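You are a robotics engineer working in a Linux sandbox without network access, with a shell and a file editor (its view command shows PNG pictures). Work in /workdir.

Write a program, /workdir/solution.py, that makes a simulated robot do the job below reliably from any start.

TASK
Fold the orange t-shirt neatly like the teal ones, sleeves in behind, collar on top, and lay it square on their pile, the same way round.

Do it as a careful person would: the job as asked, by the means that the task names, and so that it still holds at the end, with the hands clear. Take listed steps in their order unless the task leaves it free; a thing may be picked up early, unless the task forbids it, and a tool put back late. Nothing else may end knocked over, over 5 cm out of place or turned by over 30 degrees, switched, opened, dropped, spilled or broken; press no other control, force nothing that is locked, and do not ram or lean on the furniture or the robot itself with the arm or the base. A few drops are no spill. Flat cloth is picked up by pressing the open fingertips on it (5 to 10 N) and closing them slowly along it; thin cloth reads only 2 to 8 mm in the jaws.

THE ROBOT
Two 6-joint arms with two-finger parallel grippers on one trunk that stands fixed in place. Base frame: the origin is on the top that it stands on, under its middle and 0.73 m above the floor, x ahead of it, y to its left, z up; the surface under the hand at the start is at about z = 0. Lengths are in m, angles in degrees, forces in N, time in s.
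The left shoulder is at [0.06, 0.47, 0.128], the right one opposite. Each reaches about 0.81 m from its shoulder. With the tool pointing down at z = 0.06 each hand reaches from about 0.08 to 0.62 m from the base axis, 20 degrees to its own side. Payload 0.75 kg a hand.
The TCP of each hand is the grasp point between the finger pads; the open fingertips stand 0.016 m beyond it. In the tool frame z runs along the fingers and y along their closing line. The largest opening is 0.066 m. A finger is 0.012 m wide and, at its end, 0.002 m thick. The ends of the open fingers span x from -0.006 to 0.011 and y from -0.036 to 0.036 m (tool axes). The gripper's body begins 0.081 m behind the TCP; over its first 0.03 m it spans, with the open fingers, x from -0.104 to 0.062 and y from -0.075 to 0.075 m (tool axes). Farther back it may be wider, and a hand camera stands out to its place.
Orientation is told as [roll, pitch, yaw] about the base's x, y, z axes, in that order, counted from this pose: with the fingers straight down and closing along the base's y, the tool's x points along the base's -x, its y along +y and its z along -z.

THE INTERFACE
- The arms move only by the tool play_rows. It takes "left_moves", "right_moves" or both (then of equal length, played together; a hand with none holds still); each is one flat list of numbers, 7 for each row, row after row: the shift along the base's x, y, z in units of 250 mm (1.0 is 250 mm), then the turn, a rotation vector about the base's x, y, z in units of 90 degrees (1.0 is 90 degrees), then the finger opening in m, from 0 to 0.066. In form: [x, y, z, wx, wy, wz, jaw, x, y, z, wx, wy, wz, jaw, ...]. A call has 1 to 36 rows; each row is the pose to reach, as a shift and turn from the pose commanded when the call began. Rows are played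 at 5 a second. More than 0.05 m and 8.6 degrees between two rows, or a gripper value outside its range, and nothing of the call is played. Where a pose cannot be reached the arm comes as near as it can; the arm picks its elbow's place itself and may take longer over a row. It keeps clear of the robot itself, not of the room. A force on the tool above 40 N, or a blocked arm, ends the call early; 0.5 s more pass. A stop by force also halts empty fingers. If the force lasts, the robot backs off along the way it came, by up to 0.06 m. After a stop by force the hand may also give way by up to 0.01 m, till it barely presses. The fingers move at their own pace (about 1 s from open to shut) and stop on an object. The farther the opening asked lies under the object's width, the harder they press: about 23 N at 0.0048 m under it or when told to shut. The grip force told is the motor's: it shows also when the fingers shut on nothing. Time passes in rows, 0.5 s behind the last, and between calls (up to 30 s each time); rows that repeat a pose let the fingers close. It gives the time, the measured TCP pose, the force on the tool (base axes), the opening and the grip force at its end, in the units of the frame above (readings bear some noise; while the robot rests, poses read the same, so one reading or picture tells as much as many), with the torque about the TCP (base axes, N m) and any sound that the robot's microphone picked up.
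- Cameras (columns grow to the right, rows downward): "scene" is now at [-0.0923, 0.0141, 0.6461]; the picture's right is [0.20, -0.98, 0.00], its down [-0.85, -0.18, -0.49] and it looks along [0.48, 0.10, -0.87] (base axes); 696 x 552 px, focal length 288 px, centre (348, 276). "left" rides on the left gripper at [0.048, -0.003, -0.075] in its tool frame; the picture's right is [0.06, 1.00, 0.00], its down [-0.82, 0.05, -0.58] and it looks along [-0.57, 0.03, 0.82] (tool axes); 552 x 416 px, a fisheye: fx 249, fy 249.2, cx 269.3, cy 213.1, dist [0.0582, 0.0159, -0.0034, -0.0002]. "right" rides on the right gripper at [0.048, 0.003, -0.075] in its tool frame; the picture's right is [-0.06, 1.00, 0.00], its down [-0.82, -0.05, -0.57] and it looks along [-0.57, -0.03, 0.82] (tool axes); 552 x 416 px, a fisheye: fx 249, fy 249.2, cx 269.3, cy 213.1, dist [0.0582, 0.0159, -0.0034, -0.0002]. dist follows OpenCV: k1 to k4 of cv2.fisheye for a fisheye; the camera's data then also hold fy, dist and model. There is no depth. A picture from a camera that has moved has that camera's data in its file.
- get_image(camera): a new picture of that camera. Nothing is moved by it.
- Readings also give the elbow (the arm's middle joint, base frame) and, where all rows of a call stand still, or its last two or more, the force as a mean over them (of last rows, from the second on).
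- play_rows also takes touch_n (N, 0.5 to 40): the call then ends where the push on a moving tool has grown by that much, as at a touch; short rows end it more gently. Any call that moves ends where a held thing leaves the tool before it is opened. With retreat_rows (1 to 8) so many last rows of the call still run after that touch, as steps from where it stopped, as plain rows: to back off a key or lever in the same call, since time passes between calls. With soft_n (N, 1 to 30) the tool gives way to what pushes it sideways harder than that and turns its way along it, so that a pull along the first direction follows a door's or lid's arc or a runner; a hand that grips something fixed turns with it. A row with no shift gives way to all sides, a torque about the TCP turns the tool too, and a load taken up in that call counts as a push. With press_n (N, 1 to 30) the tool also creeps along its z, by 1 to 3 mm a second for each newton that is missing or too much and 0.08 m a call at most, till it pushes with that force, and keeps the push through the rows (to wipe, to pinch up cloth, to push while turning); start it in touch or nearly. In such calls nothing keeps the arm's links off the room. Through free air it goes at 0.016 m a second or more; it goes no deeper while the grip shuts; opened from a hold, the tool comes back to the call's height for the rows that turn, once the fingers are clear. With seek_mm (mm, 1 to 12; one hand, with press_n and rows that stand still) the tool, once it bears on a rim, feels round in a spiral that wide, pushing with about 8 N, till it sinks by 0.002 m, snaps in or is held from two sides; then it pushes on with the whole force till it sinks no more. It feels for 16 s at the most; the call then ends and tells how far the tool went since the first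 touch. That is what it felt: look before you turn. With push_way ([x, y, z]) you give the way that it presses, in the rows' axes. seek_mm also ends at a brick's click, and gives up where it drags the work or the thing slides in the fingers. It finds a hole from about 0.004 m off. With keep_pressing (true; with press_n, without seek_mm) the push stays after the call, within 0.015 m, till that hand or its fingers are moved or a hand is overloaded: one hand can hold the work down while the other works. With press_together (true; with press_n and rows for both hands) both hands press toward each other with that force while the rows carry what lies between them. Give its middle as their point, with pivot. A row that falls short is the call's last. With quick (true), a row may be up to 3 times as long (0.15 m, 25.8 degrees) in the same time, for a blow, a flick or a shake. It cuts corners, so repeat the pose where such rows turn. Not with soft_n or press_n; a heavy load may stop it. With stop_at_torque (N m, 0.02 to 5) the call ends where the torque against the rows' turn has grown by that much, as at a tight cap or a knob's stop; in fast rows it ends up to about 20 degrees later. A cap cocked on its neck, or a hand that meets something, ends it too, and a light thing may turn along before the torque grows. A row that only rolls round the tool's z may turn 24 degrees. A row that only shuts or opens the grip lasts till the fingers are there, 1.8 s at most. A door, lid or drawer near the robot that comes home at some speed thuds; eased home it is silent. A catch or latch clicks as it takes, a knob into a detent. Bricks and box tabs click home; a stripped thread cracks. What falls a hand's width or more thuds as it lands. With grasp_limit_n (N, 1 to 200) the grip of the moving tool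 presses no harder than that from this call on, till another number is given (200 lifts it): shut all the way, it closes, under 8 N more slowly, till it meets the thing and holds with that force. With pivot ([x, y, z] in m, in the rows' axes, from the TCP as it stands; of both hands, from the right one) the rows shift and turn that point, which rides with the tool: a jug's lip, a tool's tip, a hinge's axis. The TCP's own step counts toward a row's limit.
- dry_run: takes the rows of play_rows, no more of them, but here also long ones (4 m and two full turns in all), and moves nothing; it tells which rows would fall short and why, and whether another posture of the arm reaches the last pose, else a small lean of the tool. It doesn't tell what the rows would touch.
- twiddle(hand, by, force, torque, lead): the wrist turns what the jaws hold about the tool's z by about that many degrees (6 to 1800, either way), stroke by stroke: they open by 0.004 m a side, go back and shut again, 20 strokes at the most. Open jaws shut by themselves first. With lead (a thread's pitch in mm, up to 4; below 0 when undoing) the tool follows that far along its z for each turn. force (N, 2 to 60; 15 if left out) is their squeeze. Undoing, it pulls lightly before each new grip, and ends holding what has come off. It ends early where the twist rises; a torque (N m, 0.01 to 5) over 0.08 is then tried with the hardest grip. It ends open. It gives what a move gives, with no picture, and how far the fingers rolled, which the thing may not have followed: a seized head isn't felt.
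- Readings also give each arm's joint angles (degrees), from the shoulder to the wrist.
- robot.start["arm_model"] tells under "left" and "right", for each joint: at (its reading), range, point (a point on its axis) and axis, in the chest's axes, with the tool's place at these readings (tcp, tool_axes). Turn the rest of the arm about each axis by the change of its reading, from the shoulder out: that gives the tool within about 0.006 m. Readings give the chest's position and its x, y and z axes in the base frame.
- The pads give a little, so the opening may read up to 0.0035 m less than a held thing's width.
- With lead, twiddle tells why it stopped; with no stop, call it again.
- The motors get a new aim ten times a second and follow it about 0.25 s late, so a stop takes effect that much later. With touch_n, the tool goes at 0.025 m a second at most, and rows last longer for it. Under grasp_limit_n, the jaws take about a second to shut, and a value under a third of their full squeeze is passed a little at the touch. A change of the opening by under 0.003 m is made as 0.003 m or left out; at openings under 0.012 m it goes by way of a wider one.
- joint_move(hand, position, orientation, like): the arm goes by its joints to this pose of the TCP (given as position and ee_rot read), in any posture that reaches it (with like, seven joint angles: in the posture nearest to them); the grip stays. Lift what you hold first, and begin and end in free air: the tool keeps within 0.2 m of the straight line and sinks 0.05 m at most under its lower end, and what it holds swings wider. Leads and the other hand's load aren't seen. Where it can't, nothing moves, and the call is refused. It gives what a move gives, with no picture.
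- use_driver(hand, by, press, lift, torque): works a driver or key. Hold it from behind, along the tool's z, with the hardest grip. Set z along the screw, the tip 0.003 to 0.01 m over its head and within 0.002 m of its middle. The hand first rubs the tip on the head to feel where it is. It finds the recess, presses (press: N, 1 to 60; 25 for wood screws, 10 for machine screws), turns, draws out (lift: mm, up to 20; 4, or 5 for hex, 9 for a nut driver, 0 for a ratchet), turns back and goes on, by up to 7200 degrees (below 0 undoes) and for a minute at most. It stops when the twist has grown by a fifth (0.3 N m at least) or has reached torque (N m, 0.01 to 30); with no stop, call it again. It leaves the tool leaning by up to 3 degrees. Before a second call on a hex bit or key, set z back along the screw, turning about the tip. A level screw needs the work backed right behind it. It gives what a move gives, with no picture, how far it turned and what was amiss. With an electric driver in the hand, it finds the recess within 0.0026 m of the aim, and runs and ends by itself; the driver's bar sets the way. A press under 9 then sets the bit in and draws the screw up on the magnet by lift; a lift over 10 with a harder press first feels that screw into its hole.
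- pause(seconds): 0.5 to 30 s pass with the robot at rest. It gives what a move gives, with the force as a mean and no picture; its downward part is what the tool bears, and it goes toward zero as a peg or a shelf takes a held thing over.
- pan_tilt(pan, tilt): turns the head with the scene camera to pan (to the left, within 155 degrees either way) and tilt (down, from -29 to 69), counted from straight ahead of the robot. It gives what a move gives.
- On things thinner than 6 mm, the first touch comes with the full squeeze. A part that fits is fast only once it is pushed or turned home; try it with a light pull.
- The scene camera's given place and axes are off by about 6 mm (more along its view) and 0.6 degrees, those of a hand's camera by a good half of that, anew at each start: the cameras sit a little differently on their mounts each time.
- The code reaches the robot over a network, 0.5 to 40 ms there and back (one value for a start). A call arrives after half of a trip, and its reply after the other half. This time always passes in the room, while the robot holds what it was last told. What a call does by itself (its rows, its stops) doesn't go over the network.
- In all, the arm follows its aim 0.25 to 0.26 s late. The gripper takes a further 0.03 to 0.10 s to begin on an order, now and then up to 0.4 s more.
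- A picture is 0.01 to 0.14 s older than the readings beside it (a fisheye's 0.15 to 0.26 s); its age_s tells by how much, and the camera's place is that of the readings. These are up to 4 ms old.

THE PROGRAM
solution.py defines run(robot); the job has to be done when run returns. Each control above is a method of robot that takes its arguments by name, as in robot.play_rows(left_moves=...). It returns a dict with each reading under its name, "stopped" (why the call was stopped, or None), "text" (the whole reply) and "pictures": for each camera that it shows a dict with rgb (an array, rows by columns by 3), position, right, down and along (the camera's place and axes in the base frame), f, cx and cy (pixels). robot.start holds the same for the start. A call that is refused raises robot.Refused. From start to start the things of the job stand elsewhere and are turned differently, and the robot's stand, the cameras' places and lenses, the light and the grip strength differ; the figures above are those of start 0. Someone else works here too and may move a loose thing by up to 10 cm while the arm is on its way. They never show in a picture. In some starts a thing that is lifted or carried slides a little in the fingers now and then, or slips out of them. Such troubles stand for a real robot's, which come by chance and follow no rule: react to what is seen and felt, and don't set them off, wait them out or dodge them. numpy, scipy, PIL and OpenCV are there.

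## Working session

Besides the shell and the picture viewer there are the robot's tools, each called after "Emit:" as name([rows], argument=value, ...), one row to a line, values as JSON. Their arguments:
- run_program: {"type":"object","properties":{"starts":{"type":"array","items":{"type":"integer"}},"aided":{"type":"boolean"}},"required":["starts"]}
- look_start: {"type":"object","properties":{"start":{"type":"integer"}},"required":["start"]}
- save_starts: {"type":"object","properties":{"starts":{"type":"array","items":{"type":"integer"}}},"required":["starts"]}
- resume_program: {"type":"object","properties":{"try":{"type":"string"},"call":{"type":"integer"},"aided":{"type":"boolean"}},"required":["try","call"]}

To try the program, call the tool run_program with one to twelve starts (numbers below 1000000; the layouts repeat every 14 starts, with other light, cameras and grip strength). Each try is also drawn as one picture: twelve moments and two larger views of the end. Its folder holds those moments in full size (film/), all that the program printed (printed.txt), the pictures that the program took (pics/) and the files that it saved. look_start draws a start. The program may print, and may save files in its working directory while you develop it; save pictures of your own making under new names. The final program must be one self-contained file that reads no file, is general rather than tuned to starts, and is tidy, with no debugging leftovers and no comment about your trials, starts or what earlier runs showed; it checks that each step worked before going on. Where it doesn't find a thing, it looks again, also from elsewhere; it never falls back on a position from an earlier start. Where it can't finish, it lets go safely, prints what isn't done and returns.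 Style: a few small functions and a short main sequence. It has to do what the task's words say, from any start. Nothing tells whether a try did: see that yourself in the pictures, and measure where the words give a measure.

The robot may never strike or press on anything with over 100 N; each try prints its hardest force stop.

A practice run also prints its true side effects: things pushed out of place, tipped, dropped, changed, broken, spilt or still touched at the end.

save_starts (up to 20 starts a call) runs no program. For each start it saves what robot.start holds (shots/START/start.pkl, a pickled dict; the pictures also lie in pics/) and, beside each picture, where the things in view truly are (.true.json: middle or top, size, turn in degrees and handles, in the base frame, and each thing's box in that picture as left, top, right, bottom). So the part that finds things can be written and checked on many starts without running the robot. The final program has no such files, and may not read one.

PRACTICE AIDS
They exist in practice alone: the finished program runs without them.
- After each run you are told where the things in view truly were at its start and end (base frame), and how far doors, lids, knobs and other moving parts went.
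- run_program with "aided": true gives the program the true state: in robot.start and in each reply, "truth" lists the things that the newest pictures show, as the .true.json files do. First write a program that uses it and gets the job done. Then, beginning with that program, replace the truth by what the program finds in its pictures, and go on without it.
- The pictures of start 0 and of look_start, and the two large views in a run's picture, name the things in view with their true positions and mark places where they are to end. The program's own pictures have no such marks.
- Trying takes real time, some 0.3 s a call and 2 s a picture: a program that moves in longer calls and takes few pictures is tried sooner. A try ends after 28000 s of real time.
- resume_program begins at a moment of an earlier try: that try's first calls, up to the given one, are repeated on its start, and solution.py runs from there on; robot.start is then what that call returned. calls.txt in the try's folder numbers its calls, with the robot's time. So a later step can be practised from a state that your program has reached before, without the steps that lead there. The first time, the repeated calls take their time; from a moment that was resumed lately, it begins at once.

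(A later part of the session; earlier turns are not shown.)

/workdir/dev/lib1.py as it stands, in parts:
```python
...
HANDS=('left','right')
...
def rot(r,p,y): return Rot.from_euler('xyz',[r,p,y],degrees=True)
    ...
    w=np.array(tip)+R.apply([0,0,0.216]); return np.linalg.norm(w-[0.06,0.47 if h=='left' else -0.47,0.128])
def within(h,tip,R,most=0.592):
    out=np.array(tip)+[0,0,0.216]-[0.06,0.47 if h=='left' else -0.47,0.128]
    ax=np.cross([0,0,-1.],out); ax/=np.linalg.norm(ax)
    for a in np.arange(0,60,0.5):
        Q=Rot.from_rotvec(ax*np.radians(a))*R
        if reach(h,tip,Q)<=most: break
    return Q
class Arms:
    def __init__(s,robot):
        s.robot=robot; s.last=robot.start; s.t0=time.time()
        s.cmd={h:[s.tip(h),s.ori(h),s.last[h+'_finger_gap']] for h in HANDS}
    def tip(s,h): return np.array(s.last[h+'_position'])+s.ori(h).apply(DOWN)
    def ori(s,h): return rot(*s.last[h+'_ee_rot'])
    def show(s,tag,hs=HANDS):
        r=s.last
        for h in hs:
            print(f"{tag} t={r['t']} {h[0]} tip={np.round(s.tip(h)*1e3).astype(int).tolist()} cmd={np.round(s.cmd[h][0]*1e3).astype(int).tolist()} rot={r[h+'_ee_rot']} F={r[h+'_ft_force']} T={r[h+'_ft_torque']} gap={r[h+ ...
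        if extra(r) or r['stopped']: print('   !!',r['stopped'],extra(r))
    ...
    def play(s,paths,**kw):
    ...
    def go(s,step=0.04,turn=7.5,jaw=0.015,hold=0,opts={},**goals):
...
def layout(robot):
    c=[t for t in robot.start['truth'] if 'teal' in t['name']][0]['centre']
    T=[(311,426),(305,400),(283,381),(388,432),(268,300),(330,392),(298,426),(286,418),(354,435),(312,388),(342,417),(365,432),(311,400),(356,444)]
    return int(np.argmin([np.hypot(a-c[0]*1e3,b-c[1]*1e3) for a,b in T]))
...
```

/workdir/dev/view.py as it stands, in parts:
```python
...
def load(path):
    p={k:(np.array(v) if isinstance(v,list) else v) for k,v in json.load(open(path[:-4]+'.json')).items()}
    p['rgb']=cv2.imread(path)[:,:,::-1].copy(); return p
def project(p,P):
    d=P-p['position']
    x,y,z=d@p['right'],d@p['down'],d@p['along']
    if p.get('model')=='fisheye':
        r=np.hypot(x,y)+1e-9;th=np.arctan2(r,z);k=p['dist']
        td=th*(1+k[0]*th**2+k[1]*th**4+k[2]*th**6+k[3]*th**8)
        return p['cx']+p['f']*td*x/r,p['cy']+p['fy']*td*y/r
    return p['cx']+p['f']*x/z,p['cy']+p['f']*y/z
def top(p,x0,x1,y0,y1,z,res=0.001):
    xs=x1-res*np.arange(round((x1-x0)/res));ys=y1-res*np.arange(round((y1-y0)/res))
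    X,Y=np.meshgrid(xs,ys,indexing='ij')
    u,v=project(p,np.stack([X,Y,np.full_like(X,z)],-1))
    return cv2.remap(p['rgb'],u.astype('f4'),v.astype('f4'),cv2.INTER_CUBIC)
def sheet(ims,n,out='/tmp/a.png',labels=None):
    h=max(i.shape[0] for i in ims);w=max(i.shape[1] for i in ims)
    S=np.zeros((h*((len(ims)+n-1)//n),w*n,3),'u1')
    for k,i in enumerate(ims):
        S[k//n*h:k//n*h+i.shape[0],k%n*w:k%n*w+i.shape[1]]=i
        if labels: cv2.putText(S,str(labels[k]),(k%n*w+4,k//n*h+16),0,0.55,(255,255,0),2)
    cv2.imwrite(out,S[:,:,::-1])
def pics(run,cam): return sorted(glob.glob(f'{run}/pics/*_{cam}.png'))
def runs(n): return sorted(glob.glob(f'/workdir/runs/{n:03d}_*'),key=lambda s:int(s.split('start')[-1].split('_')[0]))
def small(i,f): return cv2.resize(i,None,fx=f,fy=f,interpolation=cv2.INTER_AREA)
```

View /tmp/a.png

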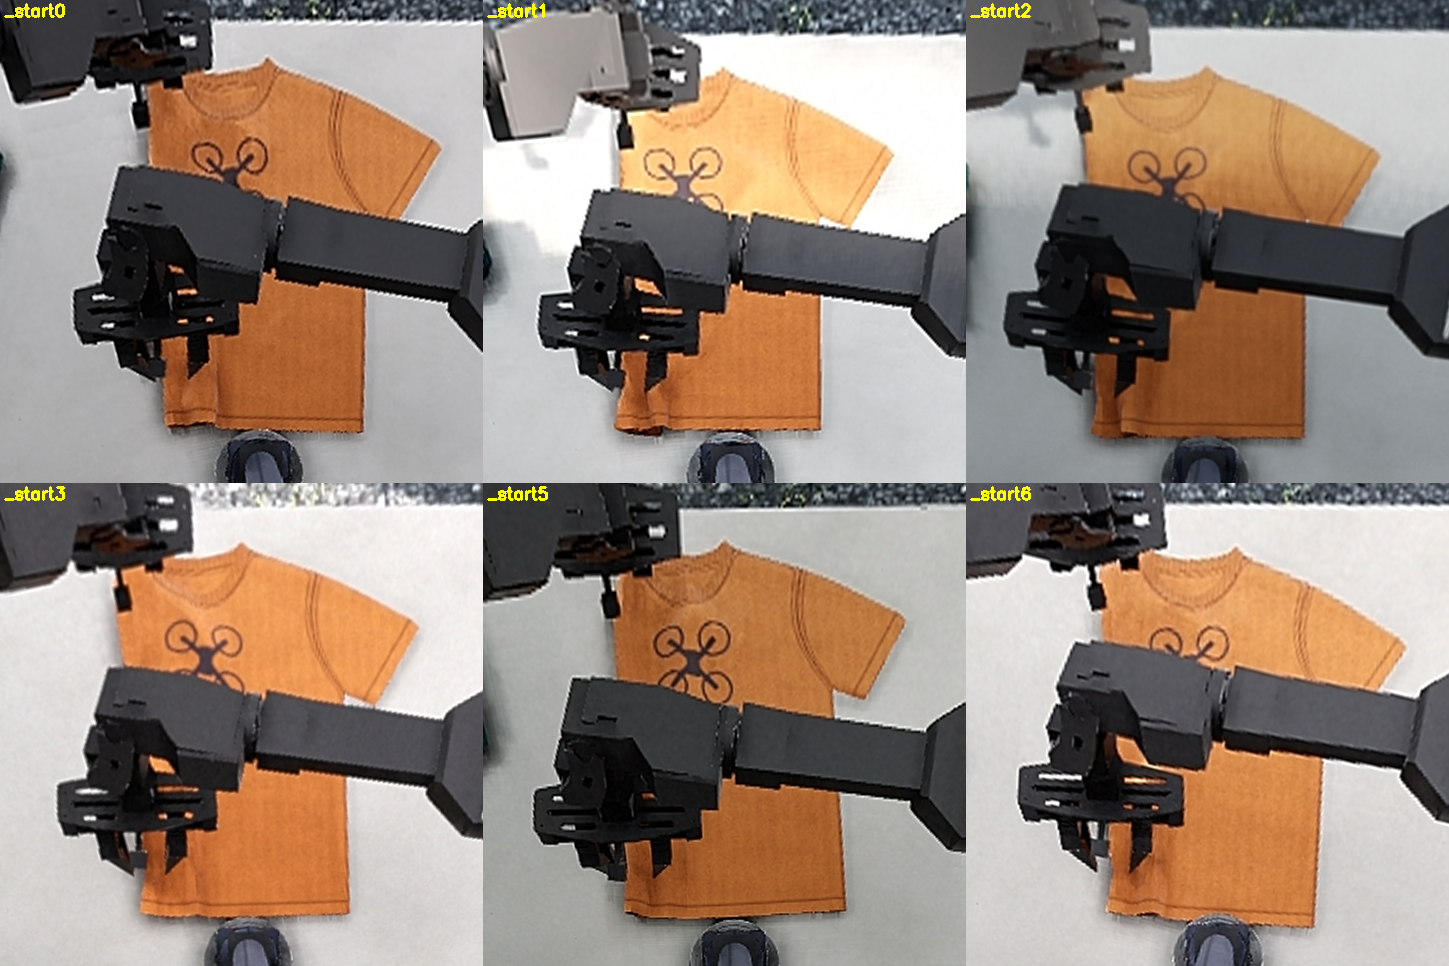

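View /tmp/b.png

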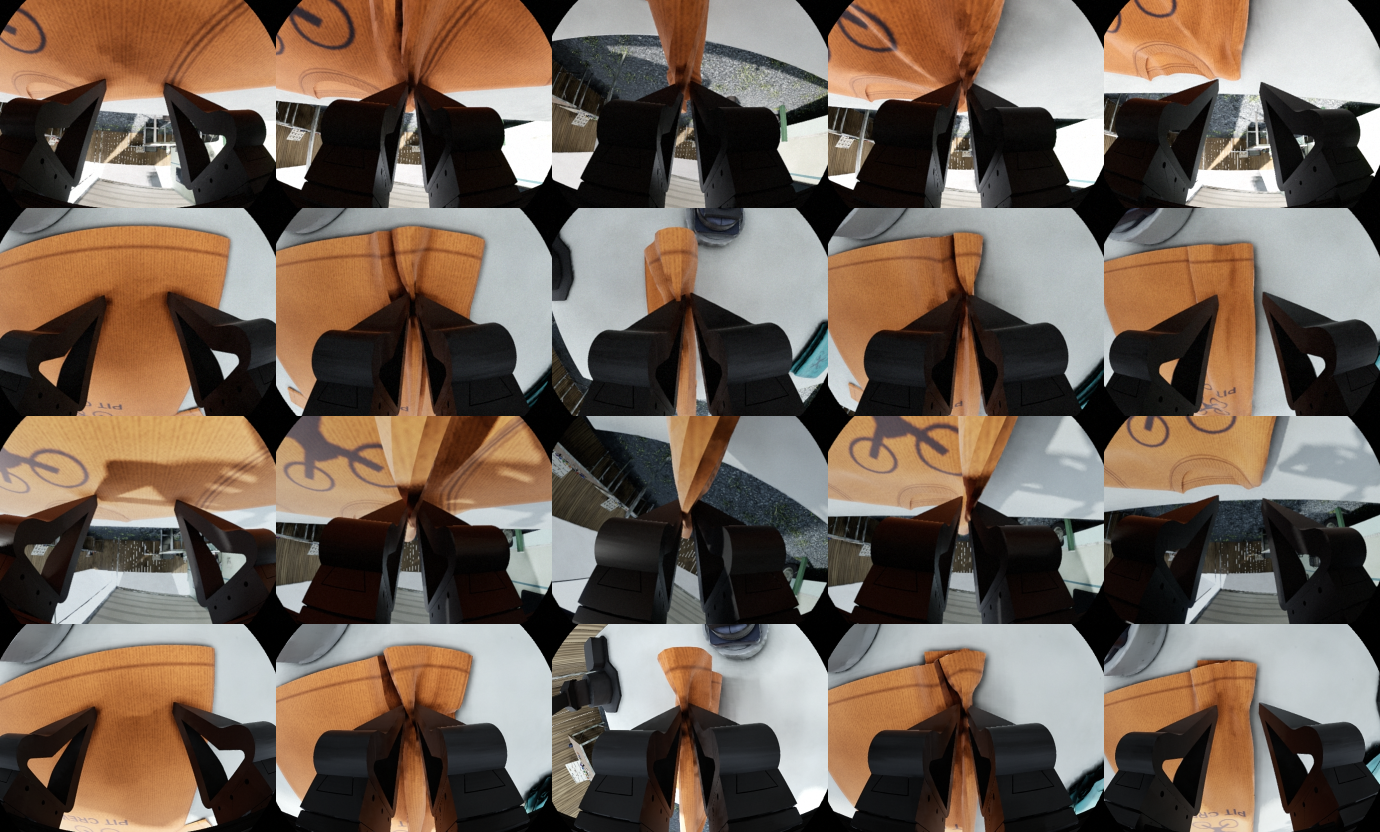

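```bash
cd /workdir; cat > dev/cal.py <<'E'
import sys;sys.path.insert(0,'/workdir/dev')
from view import *
from scipy.optimize import least_squares
from scipy.spatial import cKDTree
from scipy.spatial.transform import Rotation as Rot
import pickle
def rays(p,uv):
    x=(uv[:,0]-p['cx'])/p['f'];y=(uv[:,1]-p['cy'])/p.get('fy',p['f'])
    if p.get('model')=='fisheye':
        td=np.hypot(x,y)+1e-9;th=td.copy();k=p['dist']
        for _ in range(8): th=td/(1+k[0]*th**2+k[1]*th**4+k[2]*th**6+k[3]*th**8)
        x,y,z=x/td*np.sin(th),y/td*np.sin(th),np.cos(th)
    else: z=np.ones_like(x)
    return np.outer(x,p['right'])+np.outer(y,p['down'])+np.outer(z,p['along'])
def hit(o,d,z): return (o+d*((z-o[2])/np.minimum(d[:,2],-1e-3))[:,None])[:,:2]
def warm(rgb):
    f=cv2.GaussianBlur(rgb.astype('f4'),(0,0),0.8)
    return (f[...,0]-f[...,2])/(f.sum(-1)+30)
def biggest(m):
    cs,_=cv2.findContours(m.astype('u1'),cv2.RETR_EXTERNAL,cv2.CHAIN_APPROX_NONE)
    return max(cs,key=cv2.contourArea)[:,0]
def outline(p):
    T=top(p,-0.05,0.65,-0.45,0.4,0.003)
    c=biggest(cv2.morphologyEx((warm(T)>0.11).astype('u1'),cv2.MORPH_OPEN,np.ones((3,3))))
    return np.c_[0.65-c[:,1]*1e-3,0.4-c[:,0]*1e-3]
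def edge_px(p):
    w=warm(p['rgb']);m=(w>0.11).astype('u1');g=cv2.GaussianBlur(p['rgb'].astype('f4').mean(-1),(0,0),1)
    c=biggest(cv2.morphologyEx(m,cv2.MORPH_OPEN,np.ones((3,3))))
    lo=cv2.erode(g,np.ones((13,13)));ref=np.median(g[m>0])
    H,W=m.shape
    ok=(lo[c[:,1],c[:,0]]>0.45*ref)&(c[:,0]>3)&(c[:,0]<W-4)&(c[:,1]>3)&(c[:,1]<H-4)
    return c[ok][::3].astype(float)
def register(p,tip,out):
    d=rays(p,edge_px(p));o=p['position'];d=d[d[:,2]<-0.25];tree=cKDTree(out)
    def pts(q):
        R=Rot.from_rotvec(q[3:]);return hit(tip+q[:3]+R.apply(o-tip),R.apply(d),0.003)
    q=np.zeros(6)
    for sc in (0.02,0.006,0.002):
        def f(q):
            P=pts(q);e=tree.query(P)[0]*np.abs(d[:,2])
            return np.r_[np.sqrt(np.log1p((e/sc)**2))*np.sqrt(40/len(d))*sc/0.002*.7,q[:3]/0.008,q[3:]/0.06]
        q=least_squares(f,q,diff_step=None,x_scale=[.01]*3+[.05]*3).x
    e=tree.query(pts(q))[0]
    return q,np.median(e),len(d),pts(q)
if __name__=='__main__':
    TR=np.array([[0.054,0.159],[0.065,-0.174],[0.415,-0.248],[0.397,0.256]])
    ims=[]
    for r in runs(5):
        S=load(pics(r,'scene')[0]);out=outline(S)
        cor=np.array([out[np.argmax(out@np.array(v))] for v in ([-1,.6],[-1,-.6],[.2,-1],[.2,1])])
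        print(r[-7:],'map err',np.round((cor-TR)*1e3).astype(int).tolist())
        im=top(S,-0.05,0.65,-0.45,0.4,0.003)
        for h,ax in (('left',[0.048,-0.003,-0.091]),('right',[0.048,0.003,-0.091])):
            for k in (0,1):
                p=load(pics(r,h)[k])
                tip=p['position']+0.102*p['along']+np.array(p['down'])*(-0.013)
                q,e,n,P=register(p,tip,out)
                print('  ',h,k,np.round(q[:3]*1e3,1),np.round(np.degrees(q[3:]),1),round(e*1e3,1),n)
                if k:
                    for x,y in P: cv2.circle(im,(int((0.4-y)*1e3),int((0.65-x)*1e3)),1,(255,0,0) if h=='left' else (0,0,255),-1)
        ims.append(small(im,0.55))
    sheet(ims,3)
E
python3 dev/cal.py
```

```text
_start0 map err [[7, -11], [5, -7], [0, -19], [4, -5]]
   left 0 [ 6.  -7.   4.9] [-1.1  0.7 -0.4] 0.7 189
   left 1 [ 7.5 -4.4  2.3] [-1.2 -0.4 -1. ] 0.6 192
   right 0 [  9.7 -13.9  -0.3] [-4.1 -1.9  1.4] 0.7 195
   right 1 [ 14.2 -20.6  -1.3] [-2.8 -3.4  1.9] 0.7 277
_start1 map err [[3, 0], [4, 8], [-12, 5], [-11, 7]]
   left 0 [ 7.7 -4.4 -3.7] [ 1.5 -4.5 -2.7] 0.5 133
   left 1 [ 6.1 -8.9  3. ] [ 0.3 -0.3 -3.9] 2.5 243
   right 0 [ 4.4  0.7 -1.5] [-0.9 -0.8 -3.2] 0.6 190
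   right 1 [4.2 2.1 2.5] [-3.4 -4.6 -2.2] 10.1 475
_start2 map err [[-1, 10], [0, 16], [-10, 11], [-5, 22]]
   left 0 [ 3.9 13.1 10.4] [2.4 0.1 2.3] 0.6 174
   left 1 [ 8.4 13.3  7.1] [ 0.2 -0.8  1.6] 0.7 175
   right 0 [ 0.5  8.1 -2.5] [ 1.5  0.4 -5.2] 0.7 210
   right 1 [-1.2 11.2  2. ] [-2.7 -1.6 -4.4] 0.5 199
_start3 map err [[0, 2], [4, 5], [-1, 0], [-6, 14]]
   left 0 [-0.  12.3  6.9] [ 1.5 -0.4  0.5] 0.5 126
   left 1 [ 9.4 12.7  3. ] [ 1.8 -0.5  1.6] 0.7 173
   right 0 [ 4.3  3.3 -2.6] [-2.   0.2  1.3] 0.6 120
   right 1 [ 8.7 -3.4 -4.9] [-2.4  0.   1.7] 0.5 223
_start5 map err [[-4, 1], [1, -1], [60, -4], [-8, 14]]
   left 0 [-0.5 11.   5.4] [ 0.9 -1.1  1.4] 0.6 139
   left 1 [7.2 7.6 4.4] [ 0.2 -1.3  1. ] 0.7 174
   right 0 [4.6 3.2 1.3] [-2.  -2.8  0.5] 0.7 190
   right 1 [ 2.  -5.1  0.4] [-1.1 -3.3  0.3] 0.5 281
_start6 map err [[5, -4], [4, -2], [-2, -13], [3, 4]]
   left 0 [ 2.5 -0.7  7.3] [-1.5  0.7  0.5] 0.6 184
   left 1 [ 4.  -1.8  2.6] [-2.3  0.4 -0.4] 0.6 201
   right 0 [ 4.3 -7.   4.4] [ 1.1  1.8 -1. ] 0.6 197
   right 1 [ 3.4 -1.3  2.7] [-2.6 -0.5 -0.4] 0.6 200
```

View /tmp/a.png

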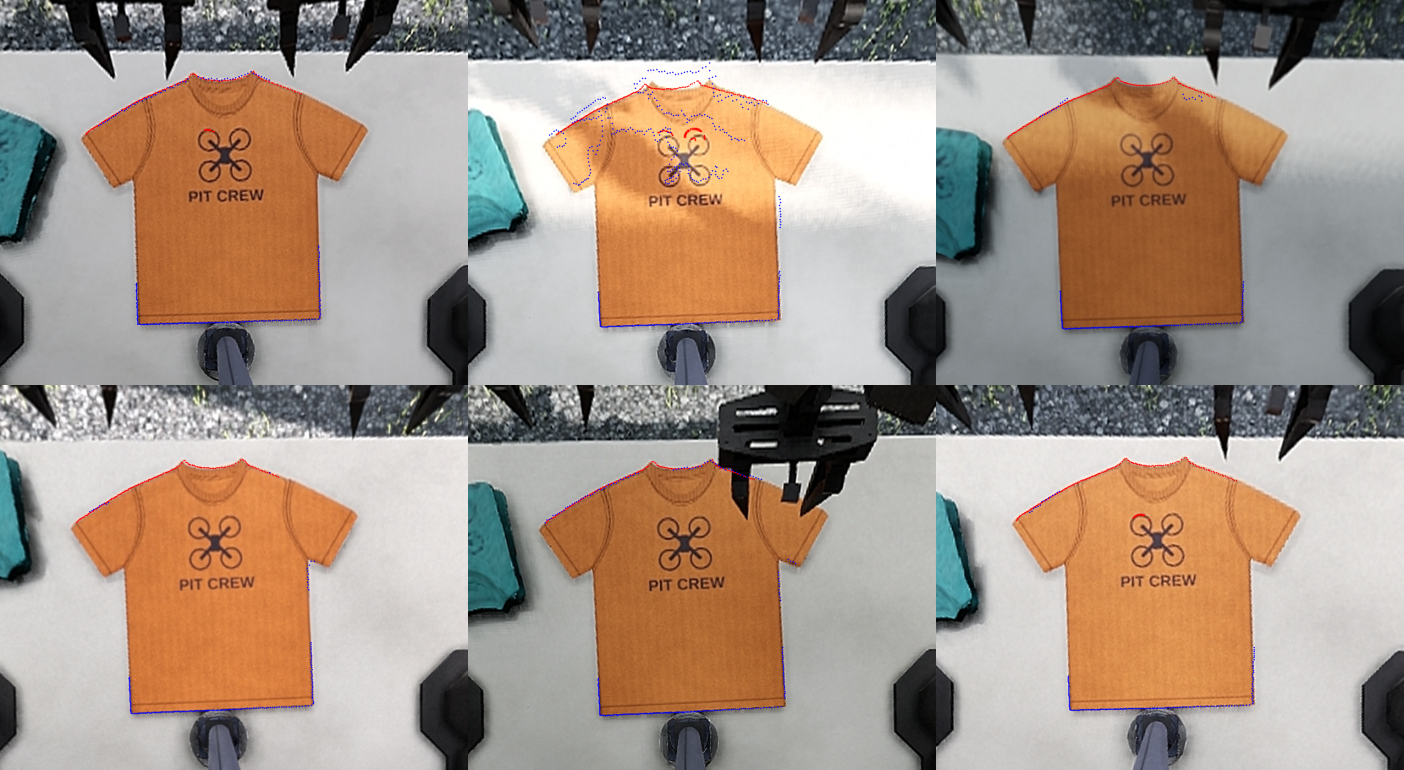

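```bash
cd /workdir; python3 - <<'E'
s=open('dev/lib1.py').read()
a=s.index('def within');b=s.index('class Arms:')
s=s[:a]+'''def ok(h,tip,R):
    sh=np.array([0.06,0.47 if h=='left' else -0.47,0.128])
    d=np.array(tip)+R.apply([0,0,0.216])-sh; L=np.linalg.norm(d)
    if L>0.594: return False
    el=np.arcsin(d[2]/L)-np.arccos(np.clip((L*L+0.3**2-0.3059**2)/(2*L*0.3),-1,1))
    f=np.r_[d[:2]/np.linalg.norm(d[:2])*np.cos(el),np.sin(el)]
    return f@R.apply([0,0,-1])>np.cos(np.radians(121))
def within(h,tip,R):
    out=np.array(tip)+[0,0,0.216]-[0.06,0.47 if h=='left' else -0.47,0.128]
    ax=np.cross([0,0,-1.],out); ax/=np.linalg.norm(ax)
    for a in np.arange(0,70,0.5):
        Q=Rot.from_rotvec(ax*np.radians(a))*R
        if ok(h,tip,Q): break
    return Q
LOG=open('log.txt','w')
def log(*a): print(*a,file=LOG,flush=True)
'''+s[b:].replace('print(','log(')
open('dev/lib1.py','w').write(s)
E
cat > dev/e4.py <<'E'
def truth(r,name): return [t for t in r['truth'] if name in t['name']]
def seq(ws): return {h:[w[h] for w in ws] for h in ws[0]}
def shut(A,hs,slow):
    g=A.cmd[hs[0]][2]; n=int(g/0.007) if slow else 1
    A.play({h:[(A.cmd[h][0]-[0,0,0.0003*(i+1)*slow],A.cmd[h][1],g*(1-(i+1)/n)) for i in range(n)]+[(A.cmd[h][0]-[0,0,0.0003*(n+j)],A.cmd[h][1],0) for j in (1,2)] for h in hs}); A.show('shut',hs)
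PARK=dict(left=((0.25,0.30,0.14),rot(0,0,0),0.05),right=((0.25,-0.30,0.14),rot(0,0,0),0.05))
def side(A,o,ang,s,g,lean,h,slow):
    far,near=('left','right') if s>0 else ('right','left')
    def P(u,v,z): return np.r_[o+rot(0,0,ang).apply([u,s*v,0])[:2],z]
    def both(v,z,g,roll=0,sp=0):
        return {far:(P(0.385+sp,v,z),rot(0,0,ang)*rot(s*roll,0,0)*rot(0,-35,0),g),near:(P(0.05-sp,v,z),rot(0,0,ang)*rot(0,15,0),g)}
    V=0.097
    w=both(V,0.05,g); f=w[far]; n=w[near]
    A.go(**{far:[(f[0]+[0,0,0.06],f[1],g),f],near:[((0.15,-0.03*s,0.11),n[1],g),n]},step=0.048,turn=8.4); A.show('above')
    A.pics('left','right')
    A.go(**seq([both(V,0.015,g),both(V,-0.009,g)]),step=0.015); A.show('press')
    shut(A,HANDS,slow)
    A.go(**seq([both(V-0.02,0.035,0),both(V-0.085,h*0.75,0,-lean*0.7,0.004),both(V-0.135,h,0,-lean,0.004)]),step=0.03); A.show('up')
    A.pics('scene')
    A.go(**seq([both(V-0.09,h*0.7,0,-lean,0.004),both(V-0.045,0.06,0,-lean*0.7,0.004),both(V-0.005,0.025,0,0,0.004),both(V+0.005,0.015,0,0,0.004)]),step=0.025); A.show('down')
    A.go(**both(V+0.005,0.015,0.03,0,0.004),jaw=1)
    w=both(V-0.01,0.08,0.03,0,0.004)
    A.go(**{far:[w[far],(w[far][0]+[0,0,0.03],w[far][1],0.04),PARK[far]],near:[w[near],((0.16,-0.08*s,0.12),w[near][1],0.04),PARK[near]]},step=0.048,turn=8.4); A.show('off')
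    r=A.pics('scene'); t=truth(r,'orange')[0]; log(t); return t
def lay(A,pile,end,lean):
    c=np.array(pile['centre']); ang=pile['yaw']-90
    def W(u,z,p=0,g=0): return (np.r_[c[:2]+rot(0,0,ang).apply([u,0,0])[:2],z+0.042],rot(0,0,ang)*rot(0,p,0)*rot(0,0,end),g)
    p,R,_=A.cmd['left']; y0=R.as_euler('xyz',degrees=True)[2]; w=W(-0.12,0.25)
    A.go(left=[(p+(w[0]-p)*t,rot(0,0,y0+(ang+end-y0)*t),0) for t in (0.25,0.5,0.75,1)],turn=8.4); A.show('carry',['left'])
    A.pics('scene')
    A.go(left=[W(-0.10,0.2,lean*.5),W(-0.04,0.14,lean),W(0.03,0.075,lean),W(0.08,0.035,lean),W(0.10,0.02,lean)],step=0.025); A.show('laid',['left'])
    A.pics('scene','left')
    A.go(left=W(0.10,0.02,lean,0.035),jaw=1)
    A.go(left=[W(0.115,0.09,0,0.035),((0.36,0.1,0.22),rot(0,0,end),0.04)],step=0.048)
def run(robot):
    A=Arms(robot); k=layout(robot); pile=max(truth(robot.start,'teal'),key=lambda t:t['centre'][2])
    g,lean,h,slow,mode,g2={0:(0.04,0,0.16,1,'A',0.04),1:(0.04,30,0.16,1,'A',0.06),2:(0.05,30,0.16,0,'A',0.05),3:(0.03,30,0.17,1,'A',0.03),5:(0.05,0,0.15,0,'A',0.066),
       6:(0.04,30,0.18,1,'B',0.04),7:(0.05,20,0.15,1,'B',0.06),8:(0.04,0,0.17,0,'B',0.05),9:(0.03,20,0.16,0,'B',0.05),10:(0.05,30,0.17,1,'A',0.05)}[k]
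    log(k,g,lean,h,slow,mode,g2)
    robot.pan_tilt(pan=10,tilt=60); A.pics('scene')
    t=side(A,np.array([0.0595,-0.0075]),1.9,1,g,lean,h,slow)
    c=np.array(t['own_corners'])[:,:2]; d=c[2]-c[1]
    ang=1.9+np.degrees(np.arctan2(d[1],d[0])-np.arctan2(-0.074,0.35))
    o=c[1]+rot(0,0,ang).apply([0,0.1665,0])[:2]
    t=side(A,o,ang,-1,g,lean,h,slow)
    c=np.array(t['corners'])[:,:2]; hem=c[np.argsort(c[:,0])[:2]].mean(0); neck=np.array(t['neck'])[:2]
    d=neck-hem; ang=np.degrees(np.arctan2(d[1],d[0])); mid=neck-d/np.linalg.norm(d)*0.214
    def P(u,v,z): return np.r_[mid+rot(0,0,ang).apply([u,v,0])[:2],z]
    if mode=='A':
        R=rot(0,0,ang-90)
        A.go(left=[(P(0,0,0.12),R,g2),(P(0,0,0.05),R,g2)],step=0.048,turn=8.4); A.pics('left')
        A.go(left=[(P(0,0,0.015),R,g2),(P(0,0,-0.009),R,g2)],step=0.015); A.show('press',['left'])
        shut(A,['left'],slow)
        A.go(left=(P(0,0.05,0.12),R,0),step=0.03); A.pics('scene','right')
        A.go(left=(P(0,0.1,0.28),R,0),step=0.03); A.show('up',['left']); A.pics('scene','right')
        lay(A,pile,90,30)
    else:
        def both(u,z,g,p=0): return {h:(P(u,s*0.055,z),rot(0,0,ang)*rot(0,p,0)*rot(-s*25,0,0)*rot(0,0,-s*90),g) for h,s in (('left',1),('right',-1))}
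        A.go(**seq([both(0,0.12,g2),both(0,0.05,g2)]),step=0.048,turn=8.4); A.show('above'); A.pics('left','right')
        A.go(**seq([both(0,0.015,g2),both(0,-0.007,g2)]),step=0.015); A.show('press')
        shut(A,HANDS,slow)
        A.go(**seq([both(0.05,0.12,0),both(0.14,0.235,0,-20)]),step=0.03); A.show('up'); A.pics('scene')
        A.go(**seq([both(0.08,0.17,0,-25),both(0,0.09,0,-25),both(-0.07,0.035,0,-20),both(-0.085,0.025,0,-20)]),step=0.025); A.show('down')
        A.go(**both(-0.085,0.025,0.035,-20),jaw=1)
        w=both(-0.09,0.1,0.035)
        A.go(**{h:[w[h],(PARK[h][0],w[h][1],0.05)] for h in HANDS},step=0.048)
        t=truth(A.pics('scene'),'orange')[0]; log(t)
        c=np.array(t['corners'])[:,:2]; mid=c[np.argsort(c[:,0])[:2]].mean(0)
        R=rot(0,0,ang-90)
        A.go(left=[(P(0.015,0,0.12),R,0.06),(P(0.015,0,0.05),R,0.06)],step=0.048,turn=8.4); A.pics('left')
        A.go(left=[(P(0.015,0,0.015),R,0.06),(P(0.015,0,-0.007),R,0.06)],step=0.015); A.show('press',['left'])
        shut(A,['left'],slow)
        A.go(left=[(P(0.06,0,0.1),R,0),(P(0.14,0.06,0.28),R,0)],step=0.03); A.show('up',['left']); A.pics('scene','right')
        lay(A,pile,90,30)
    r=A.pics('scene','left');log(r['truth'], time.time()-A.t0)
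E
cat dev/lib1.py dev/e4.py > solution.py
cat > dev/fake.py <<'E'
import pickle,json,sys,os,numpy as np
src=open('/workdir/solution.py').read()
os.chdir('/tmp')
class Fake:
    def __init__(s,k):
        s.start=pickle.load(open(f'/workdir/shots/{k}/start.pkl','rb')); s.start['truth']=json.load(open(f'/workdir/shots/{k}/pics/000_scene.true.json'))['things']; s.t=0
    def play_rows(s,**k):
        for h in ('left','right'):
            if h+'_moves' in k:
                m=np.array(k[h+'_moves']).reshape(-1,7);d=np.diff(np.vstack([np.zeros(7),m]),axis=0)
                from scipy.spatial.transform import Rotation as R
                r=R.from_rotvec(np.vstack([np.zeros(3),m[:,3:6]])*np.pi/2)
                a=np.degrees((r[1:]*r[:-1].inv()).magnitude()).max(); b=np.linalg.norm(d[:,:3],axis=1).max()*.25
                if a>8.6 or b>0.05: print('TOO LONG',s.t,a,b)
        s.t+=len(m)*.2+.5
        return s.start
    def get_image(s,camera): return s.start
    def pan_tilt(s,**k): return s.start
for k in map(int,sys.argv[1:]):
    G={};exec(src,G);f=Fake(k);G['run'](f);print(k,f.t); os.system('grep reach log.txt')
E
python3 dev/fake.py 0 1 3 6 7
```

```text
0 49.70000000000001
1 51.50000000000001
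3 50.7
6 66.30000000000001
7 68.30000000000001
```

Emit:
run_program(starts=[0,1,2,3,5,6,7,8,9,10], aided=true)

```text
start 0: the program ran to its end; ended at 69 s after 43 calls; force stops 0; side effects: none; picture: runs/006_start0/film.png
truly, at the start (base frame, m): orange t-shirt middle [0.291, 0.0, 0.002], its own corners (two of the hem, then the upper outer ends) [[0.054, 0.159, 0.002], [0.065, -0.174, 0.002], [0.415, -0.248, 0.003], [0.397, 0.256, 0.003]], the middle of its top edge [0.494, 0.007, 0.002], 100% lying open; folded teal t-shirt middle [0.311, 0.426, 0.031], turned 71.0 degrees; folded teal t-shirt middle [0.313, 0.42, 0.01], turned 69.0 degrees
truly, at the end (base frame, m): orange t-shirt middle [0.285, 0.434, 0.063], its own corners (two of the hem, then the upper outer ends) [[0.194, 0.376, 0.038], [0.276, 0.496, 0.064], [0.217, 0.514, 0.011], [0.168, 0.386, 0.035]], the middle of its top edge [0.205, 0.475, 0.041], 25% lying open; folded teal t-shirt middle [0.311, 0.426, 0.031], turned 71.0 degrees; folded teal t-shirt middle [0.313, 0.42, 0.01], turned 69.0 degrees

start 1: the program ran to its end; ended at 65 s after 43 calls; force stops 0; side effects: none; picture: runs/006_start1/film.png
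truly, at the start (base frame, m): orange t-shirt middle [0.291, 0.0, 0.002], its own corners (two of the hem, then the upper outer ends) [[0.054, 0.159, 0.002], [0.065, -0.174, 0.002], [0.415, -0.248, 0.003], [0.397, 0.256, 0.003]], the middle of its top edge [0.494, 0.007, 0.002], 100% lying open; folded teal t-shirt middle [0.305, 0.4, 0.031], turned 111.0 degrees; folded teal t-shirt middle [0.307, 0.396, 0.01], turned 108.0 degrees
truly, at the end (base frame, m): orange t-shirt middle [0.284, 0.388, 0.062], its own corners (two of the hem, then the upper outer ends) [[0.295, 0.315, 0.043], [0.228, 0.442, 0.044], [0.221, 0.347, 0.043], [0.243, 0.297, 0.043]], the middle of its top edge [0.192, 0.371, 0.038], 24% lying open; folded teal t-shirt middle [0.305, 0.4, 0.031], turned 111.0 degrees; folded teal t-shirt middle [0.307, 0.396, 0.01], turned 108.0 degrees

start 2: the program ran to its end; ended at 63 s after 43 calls; force stops 0; side effects: none; picture: runs/006_start2/film.png
truly, at the start (base frame, m): orange t-shirt middle [0.291, 0.0, 0.002], its own corners (two of the hem, then the upper outer ends) [[0.054, 0.159, 0.002], [0.065, -0.174, 0.002], [0.415, -0.248, 0.003], [0.397, 0.256, 0.003]], the middle of its top edge [0.494, 0.007, 0.002], 100% lying open; folded teal t-shirt middle [0.283, 0.381, 0.031], turned 84.0 degrees; folded teal t-shirt middle [0.285, 0.383, 0.01], turned 81.0 degrees
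truly, at the end (base frame, m): orange t-shirt middle [0.27, 0.376, 0.06], its own corners (two of the hem, then the upper outer ends) [[0.206, 0.357, 0.043], [0.241, 0.433, 0.043], [0.179, 0.431, 0.044], [0.216, 0.295, 0.042]], the middle of its top edge [0.193, 0.406, 0.072], 28% lying open; folded teal t-shirt middle [0.283, 0.381, 0.031], turned 84.0 degrees; folded teal t-shirt middle [0.285, 0.383, 0.01], turned 81.0 degrees

start 3: the program ran to its end; ended at 59 s after 43 calls; force stops 0; side effects: none; picture: runs/006_start3/film.png
truly, at the start (base frame, m): orange t-shirt middle [0.291, 0.0, 0.002], its own corners (two of the hem, then the upper outer ends) [[0.054, 0.159, 0.002], [0.065, -0.174, 0.002], [0.415, -0.248, 0.003], [0.397, 0.256, 0.003]], the middle of its top edge [0.494, 0.007, 0.002], 100% lying open; folded teal t-shirt middle [0.388, 0.432, 0.031], turned 97.0 degrees; folded teal t-shirt middle [0.388, 0.424, 0.01], turned 94.0 degrees
truly, at the end (base frame, m): orange t-shirt middle [0.361, 0.435, 0.063], its own corners (two of the hem, then the upper outer ends) [[0.304, 0.366, 0.043], [0.315, 0.482, 0.043], [0.266, 0.485, 0.009], [0.279, 0.352, 0.028]], the middle of its top edge [0.303, 0.411, 0.043], 23% lying open; folded teal t-shirt middle [0.388, 0.432, 0.031], turned 97.0 degrees; folded teal t-shirt middle [0.388, 0.424, 0.01], turned 94.0 degrees

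start 5: the program ran to its end; ended at 66 s after 43 calls; force stops 0; side effects: none; picture: runs/006_start5/film.png
truly, at the start (base frame, m): orange t-shirt middle [0.291, 0.0, 0.002], its own corners (two of the hem, then the upper outer ends) [[0.054, 0.159, 0.002], [0.065, -0.174, 0.002], [0.415, -0.248, 0.003], [0.397, 0.256, 0.003]], the middle of its top edge [0.494, 0.007, 0.002], 100% lying open; folded teal t-shirt middle [0.33, 0.392, 0.031], turned 101.0 degrees; folded teal t-shirt middle [0.331, 0.382, 0.01], turned 99.0 degrees
truly, at the end (base frame, m): orange t-shirt middle [0.325, 0.387, 0.061], its own corners (two of the hem, then the upper outer ends) [[0.268, 0.346, 0.043], [0.311, 0.384, 0.043], [0.219, 0.392, 0.044], [0.286, 0.278, 0.003]], the middle of its top edge [0.245, 0.42, 0.047], 26% lying open; folded teal t-shirt middle [0.33, 0.392, 0.031], turned 101.0 degrees; folded teal t-shirt middle [0.331, 0.382, 0.01], turned 99.0 degrees

start 6: the program ran to its end; ended at 92 s after 51 calls; force stops 0; side effects: none; picture: runs/006_start6/film.png
truly, at the start (base frame, m): orange t-shirt middle [0.291, 0.0, 0.002], its own corners (two of the hem, then the upper outer ends) [[0.054, 0.159, 0.002], [0.065, -0.174, 0.002], [0.415, -0.248, 0.003], [0.397, 0.256, 0.003]], the middle of its top edge [0.494, 0.007, 0.002], 100% lying open; folded teal t-shirt middle [0.298, 0.426, 0.031], turned 104.0 degrees; folded teal t-shirt middle [0.299, 0.417, 0.01], turned 101.0 degrees
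truly, at the end (base frame, m): orange t-shirt middle [0.302, 0.428, 0.06], its own corners (two of the hem, then the upper outer ends) [[0.229, 0.368, 0.048], [0.238, 0.404, 0.048], [0.199, 0.532, 0.013], [0.238, 0.411, 0.07]], the middle of its top edge [0.213, 0.434, 0.068], 26% lying open; folded teal t-shirt middle [0.298, 0.426, 0.031], turned 104.0 degrees; folded teal t-shirt middle [0.299, 0.417, 0.01], turned 101.0 degrees

start 7: the program ran to its end; ended at 90 s after 51 calls; force stops 0; side effects: none; picture: runs/006_start7/film.png
truly, at the start (base frame, m): orange t-shirt middle [0.291, 0.0, 0.002], its own corners (two of the hem, then the upper outer ends) [[0.054, 0.159, 0.002], [0.065, -0.174, 0.002], [0.415, -0.248, 0.003], [0.397, 0.256, 0.003]], the middle of its top edge [0.494, 0.007, 0.002], 100% lying open; folded teal t-shirt middle [0.286, 0.418, 0.031], turned 90.0 degrees; folded teal t-shirt middle [0.287, 0.416, 0.01], turned 88.0 degrees
truly, at the end (base frame, m): orange t-shirt middle [0.305, 0.422, 0.062], its own corners (two of the hem, then the upper outer ends) [[0.217, 0.381, 0.043], [0.23, 0.476, 0.052], [0.226, 0.429, 0.043], [0.232, 0.416, 0.043]], the middle of its top edge [0.202, 0.41, 0.069], 25% lying open; folded teal t-shirt middle [0.286, 0.418, 0.031], turned 90.0 degrees; folded teal t-shirt middle [0.287, 0.416, 0.01], turned 88.0 degrees

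start 8: the program ran to its end; ended at 82 s after 51 calls; force stops 0; side effects: none; picture: runs/006_start8/film.png
truly, at the start (base frame, m): orange t-shirt middle [0.291, 0.0, 0.002], its own corners (two of the hem, then the upper outer ends) [[0.054, 0.159, 0.002], [0.065, -0.174, 0.002], [0.415, -0.248, 0.003], [0.397, 0.256, 0.003]], the middle of its top edge [0.494, 0.007, 0.002], 100% lying open; folded teal t-shirt middle [0.354, 0.435, 0.031], turned 86.0 degrees; folded teal t-shirt middle [0.355, 0.435, 0.01], turned 84.0 degrees
truly, at the end (base frame, m): orange t-shirt middle [0.371, 0.437, 0.063], its own corners (two of the hem, then the upper outer ends) [[0.283, 0.423, 0.059], [0.296, 0.477, 0.047], [0.299, 0.434, 0.059], [0.32, 0.424, 0.064]], the middle of its top edge [0.274, 0.468, 0.074], 23% lying open; folded teal t-shirt middle [0.354, 0.435, 0.031], turned 86.0 degrees; folded teal t-shirt middle [0.355, 0.435, 0.01], turned 84.0 degrees

start 9: the program ran to its end; ended at 75 s after 51 calls; force stops 0; side effects: none; picture: runs/006_start9/film.png
truly, at the start (base frame, m): orange t-shirt middle [0.291, 0.0, 0.002], its own corners (two of the hem, then the upper outer ends) [[0.054, 0.159, 0.002], [0.065, -0.174, 0.002], [0.415, -0.248, 0.003], [0.397, 0.256, 0.003]], the middle of its top edge [0.494, 0.007, 0.002], 100% lying open; folded teal t-shirt middle [0.312, 0.388, 0.031], turned 84.0 degrees; folded teal t-shirt middle [0.314, 0.391, 0.01], turned 81.0 degrees
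truly, at the end (base frame, m): orange t-shirt middle [0.326, 0.389, 0.063], its own corners (two of the hem, then the upper outer ends) [[0.238, 0.322, 0.043], [0.242, 0.394, 0.043], [0.306, 0.388, 0.086], [0.226, 0.357, 0.043]], the middle of its top edge [0.272, 0.447, 0.096], 23% lying open; folded teal t-shirt middle [0.312, 0.388, 0.031], turned 84.0 degrees; folded teal t-shirt middle [0.314, 0.391, 0.01], turned 81.0 degrees

start 10: the program ran to its end; ended at 76 s after 43 calls; force stops 0; side effects: none; picture: runs/006_start10/film.png
truly, at the start (base frame, m): orange t-shirt middle [0.291, 0.0, 0.002], its own corners (two of the hem, then the upper outer ends) [[0.054, 0.159, 0.002], [0.065, -0.174, 0.002], [0.415, -0.248, 0.003], [0.397, 0.256, 0.003]], the middle of its top edge [0.494, 0.007, 0.002], 100% lying open; folded teal t-shirt middle [0.342, 0.417, 0.031], turned 98.0 degrees; folded teal t-shirt middle [0.342, 0.409, 0.01], turned 95.0 degrees
truly, at the end (base frame, m): orange t-shirt middle [0.317, 0.408, 0.062], its own corners (two of the hem, then the upper outer ends) [[0.298, 0.331, 0.043], [0.27, 0.455, 0.051], [0.215, 0.433, 0.002], [0.265, 0.372, 0.043]], the middle of its top edge [0.24, 0.402, 0.043], 24% lying open; folded teal t-shirt middle [0.342, 0.417, 0.031], turned 98.0 degrees; folded teal t-shirt middle [0.342, 0.409, 0.01], turned 95.0 degrees
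```

```bash
cd /workdir/runs; grep -H '!!\|reach' 006*/log.txt | cut -c1-260; for f in 006*/log.txt; do tail -1 $f | rev | cut -c1-18 | rev; done
```

```text
006_start7/log.txt:   !! stopped in row 6 (right hand): the held thing left the tool; the commanded pose is now the measured one ['stopped in row 6 (right hand): the held thing left the tool; the commanded pose is now the measured one']bash: rev: command not found
bash: rev: command not found
bash: rev: command not found
bash: rev: command not found
bash: rev: command not found
bash: rev: command not found
bash: rev: command not found
bash: rev: command not found
bash: rev: command not found
bash: rev: command not found
bash: rev: command not found
bash: rev: command not found
bash: rev: command not found
bash: rev: command not found
bash: rev: command not found
bash: rev: command not found
bash: rev: command not found
bash: rev: command not found
bash: rev: command not found
bash: rev: command not found
```

```bash
cd /workdir; python3 - <<'E'
import sys;sys.path.insert(0,'/workdir/dev')
from view import *
R=runs(6)
L=[r.split('start')[-1] for r in R]
sheet([top(load(pics(r,'scene')[5]),0.02,0.56,-0.17,0.17,0.008,0.0012) for r in R],5,labels=L)
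def c(r): return json.load(open(f'/workdir/shots/{r.split("start")[-1]}/pics/000_scene.true.json'))['things'][1]['centre']
sheet([top(load(pics(r,'scene')[-1]),c(r)[0]-.19,c(r)[0]+.19,c(r)[1]-.17,c(r)[1]+.17,0.06,0.0012) for r in R],5,'/tmp/b.png',labels=L)
for r in R: print(open(r+'/log.txt').read()[-19:-12],end=' ')
E
```

```text
1070.89  987.52  966.29  938.57 1044.54 1267.65 1269.47 1175.35 1140.14 1200.12 
```

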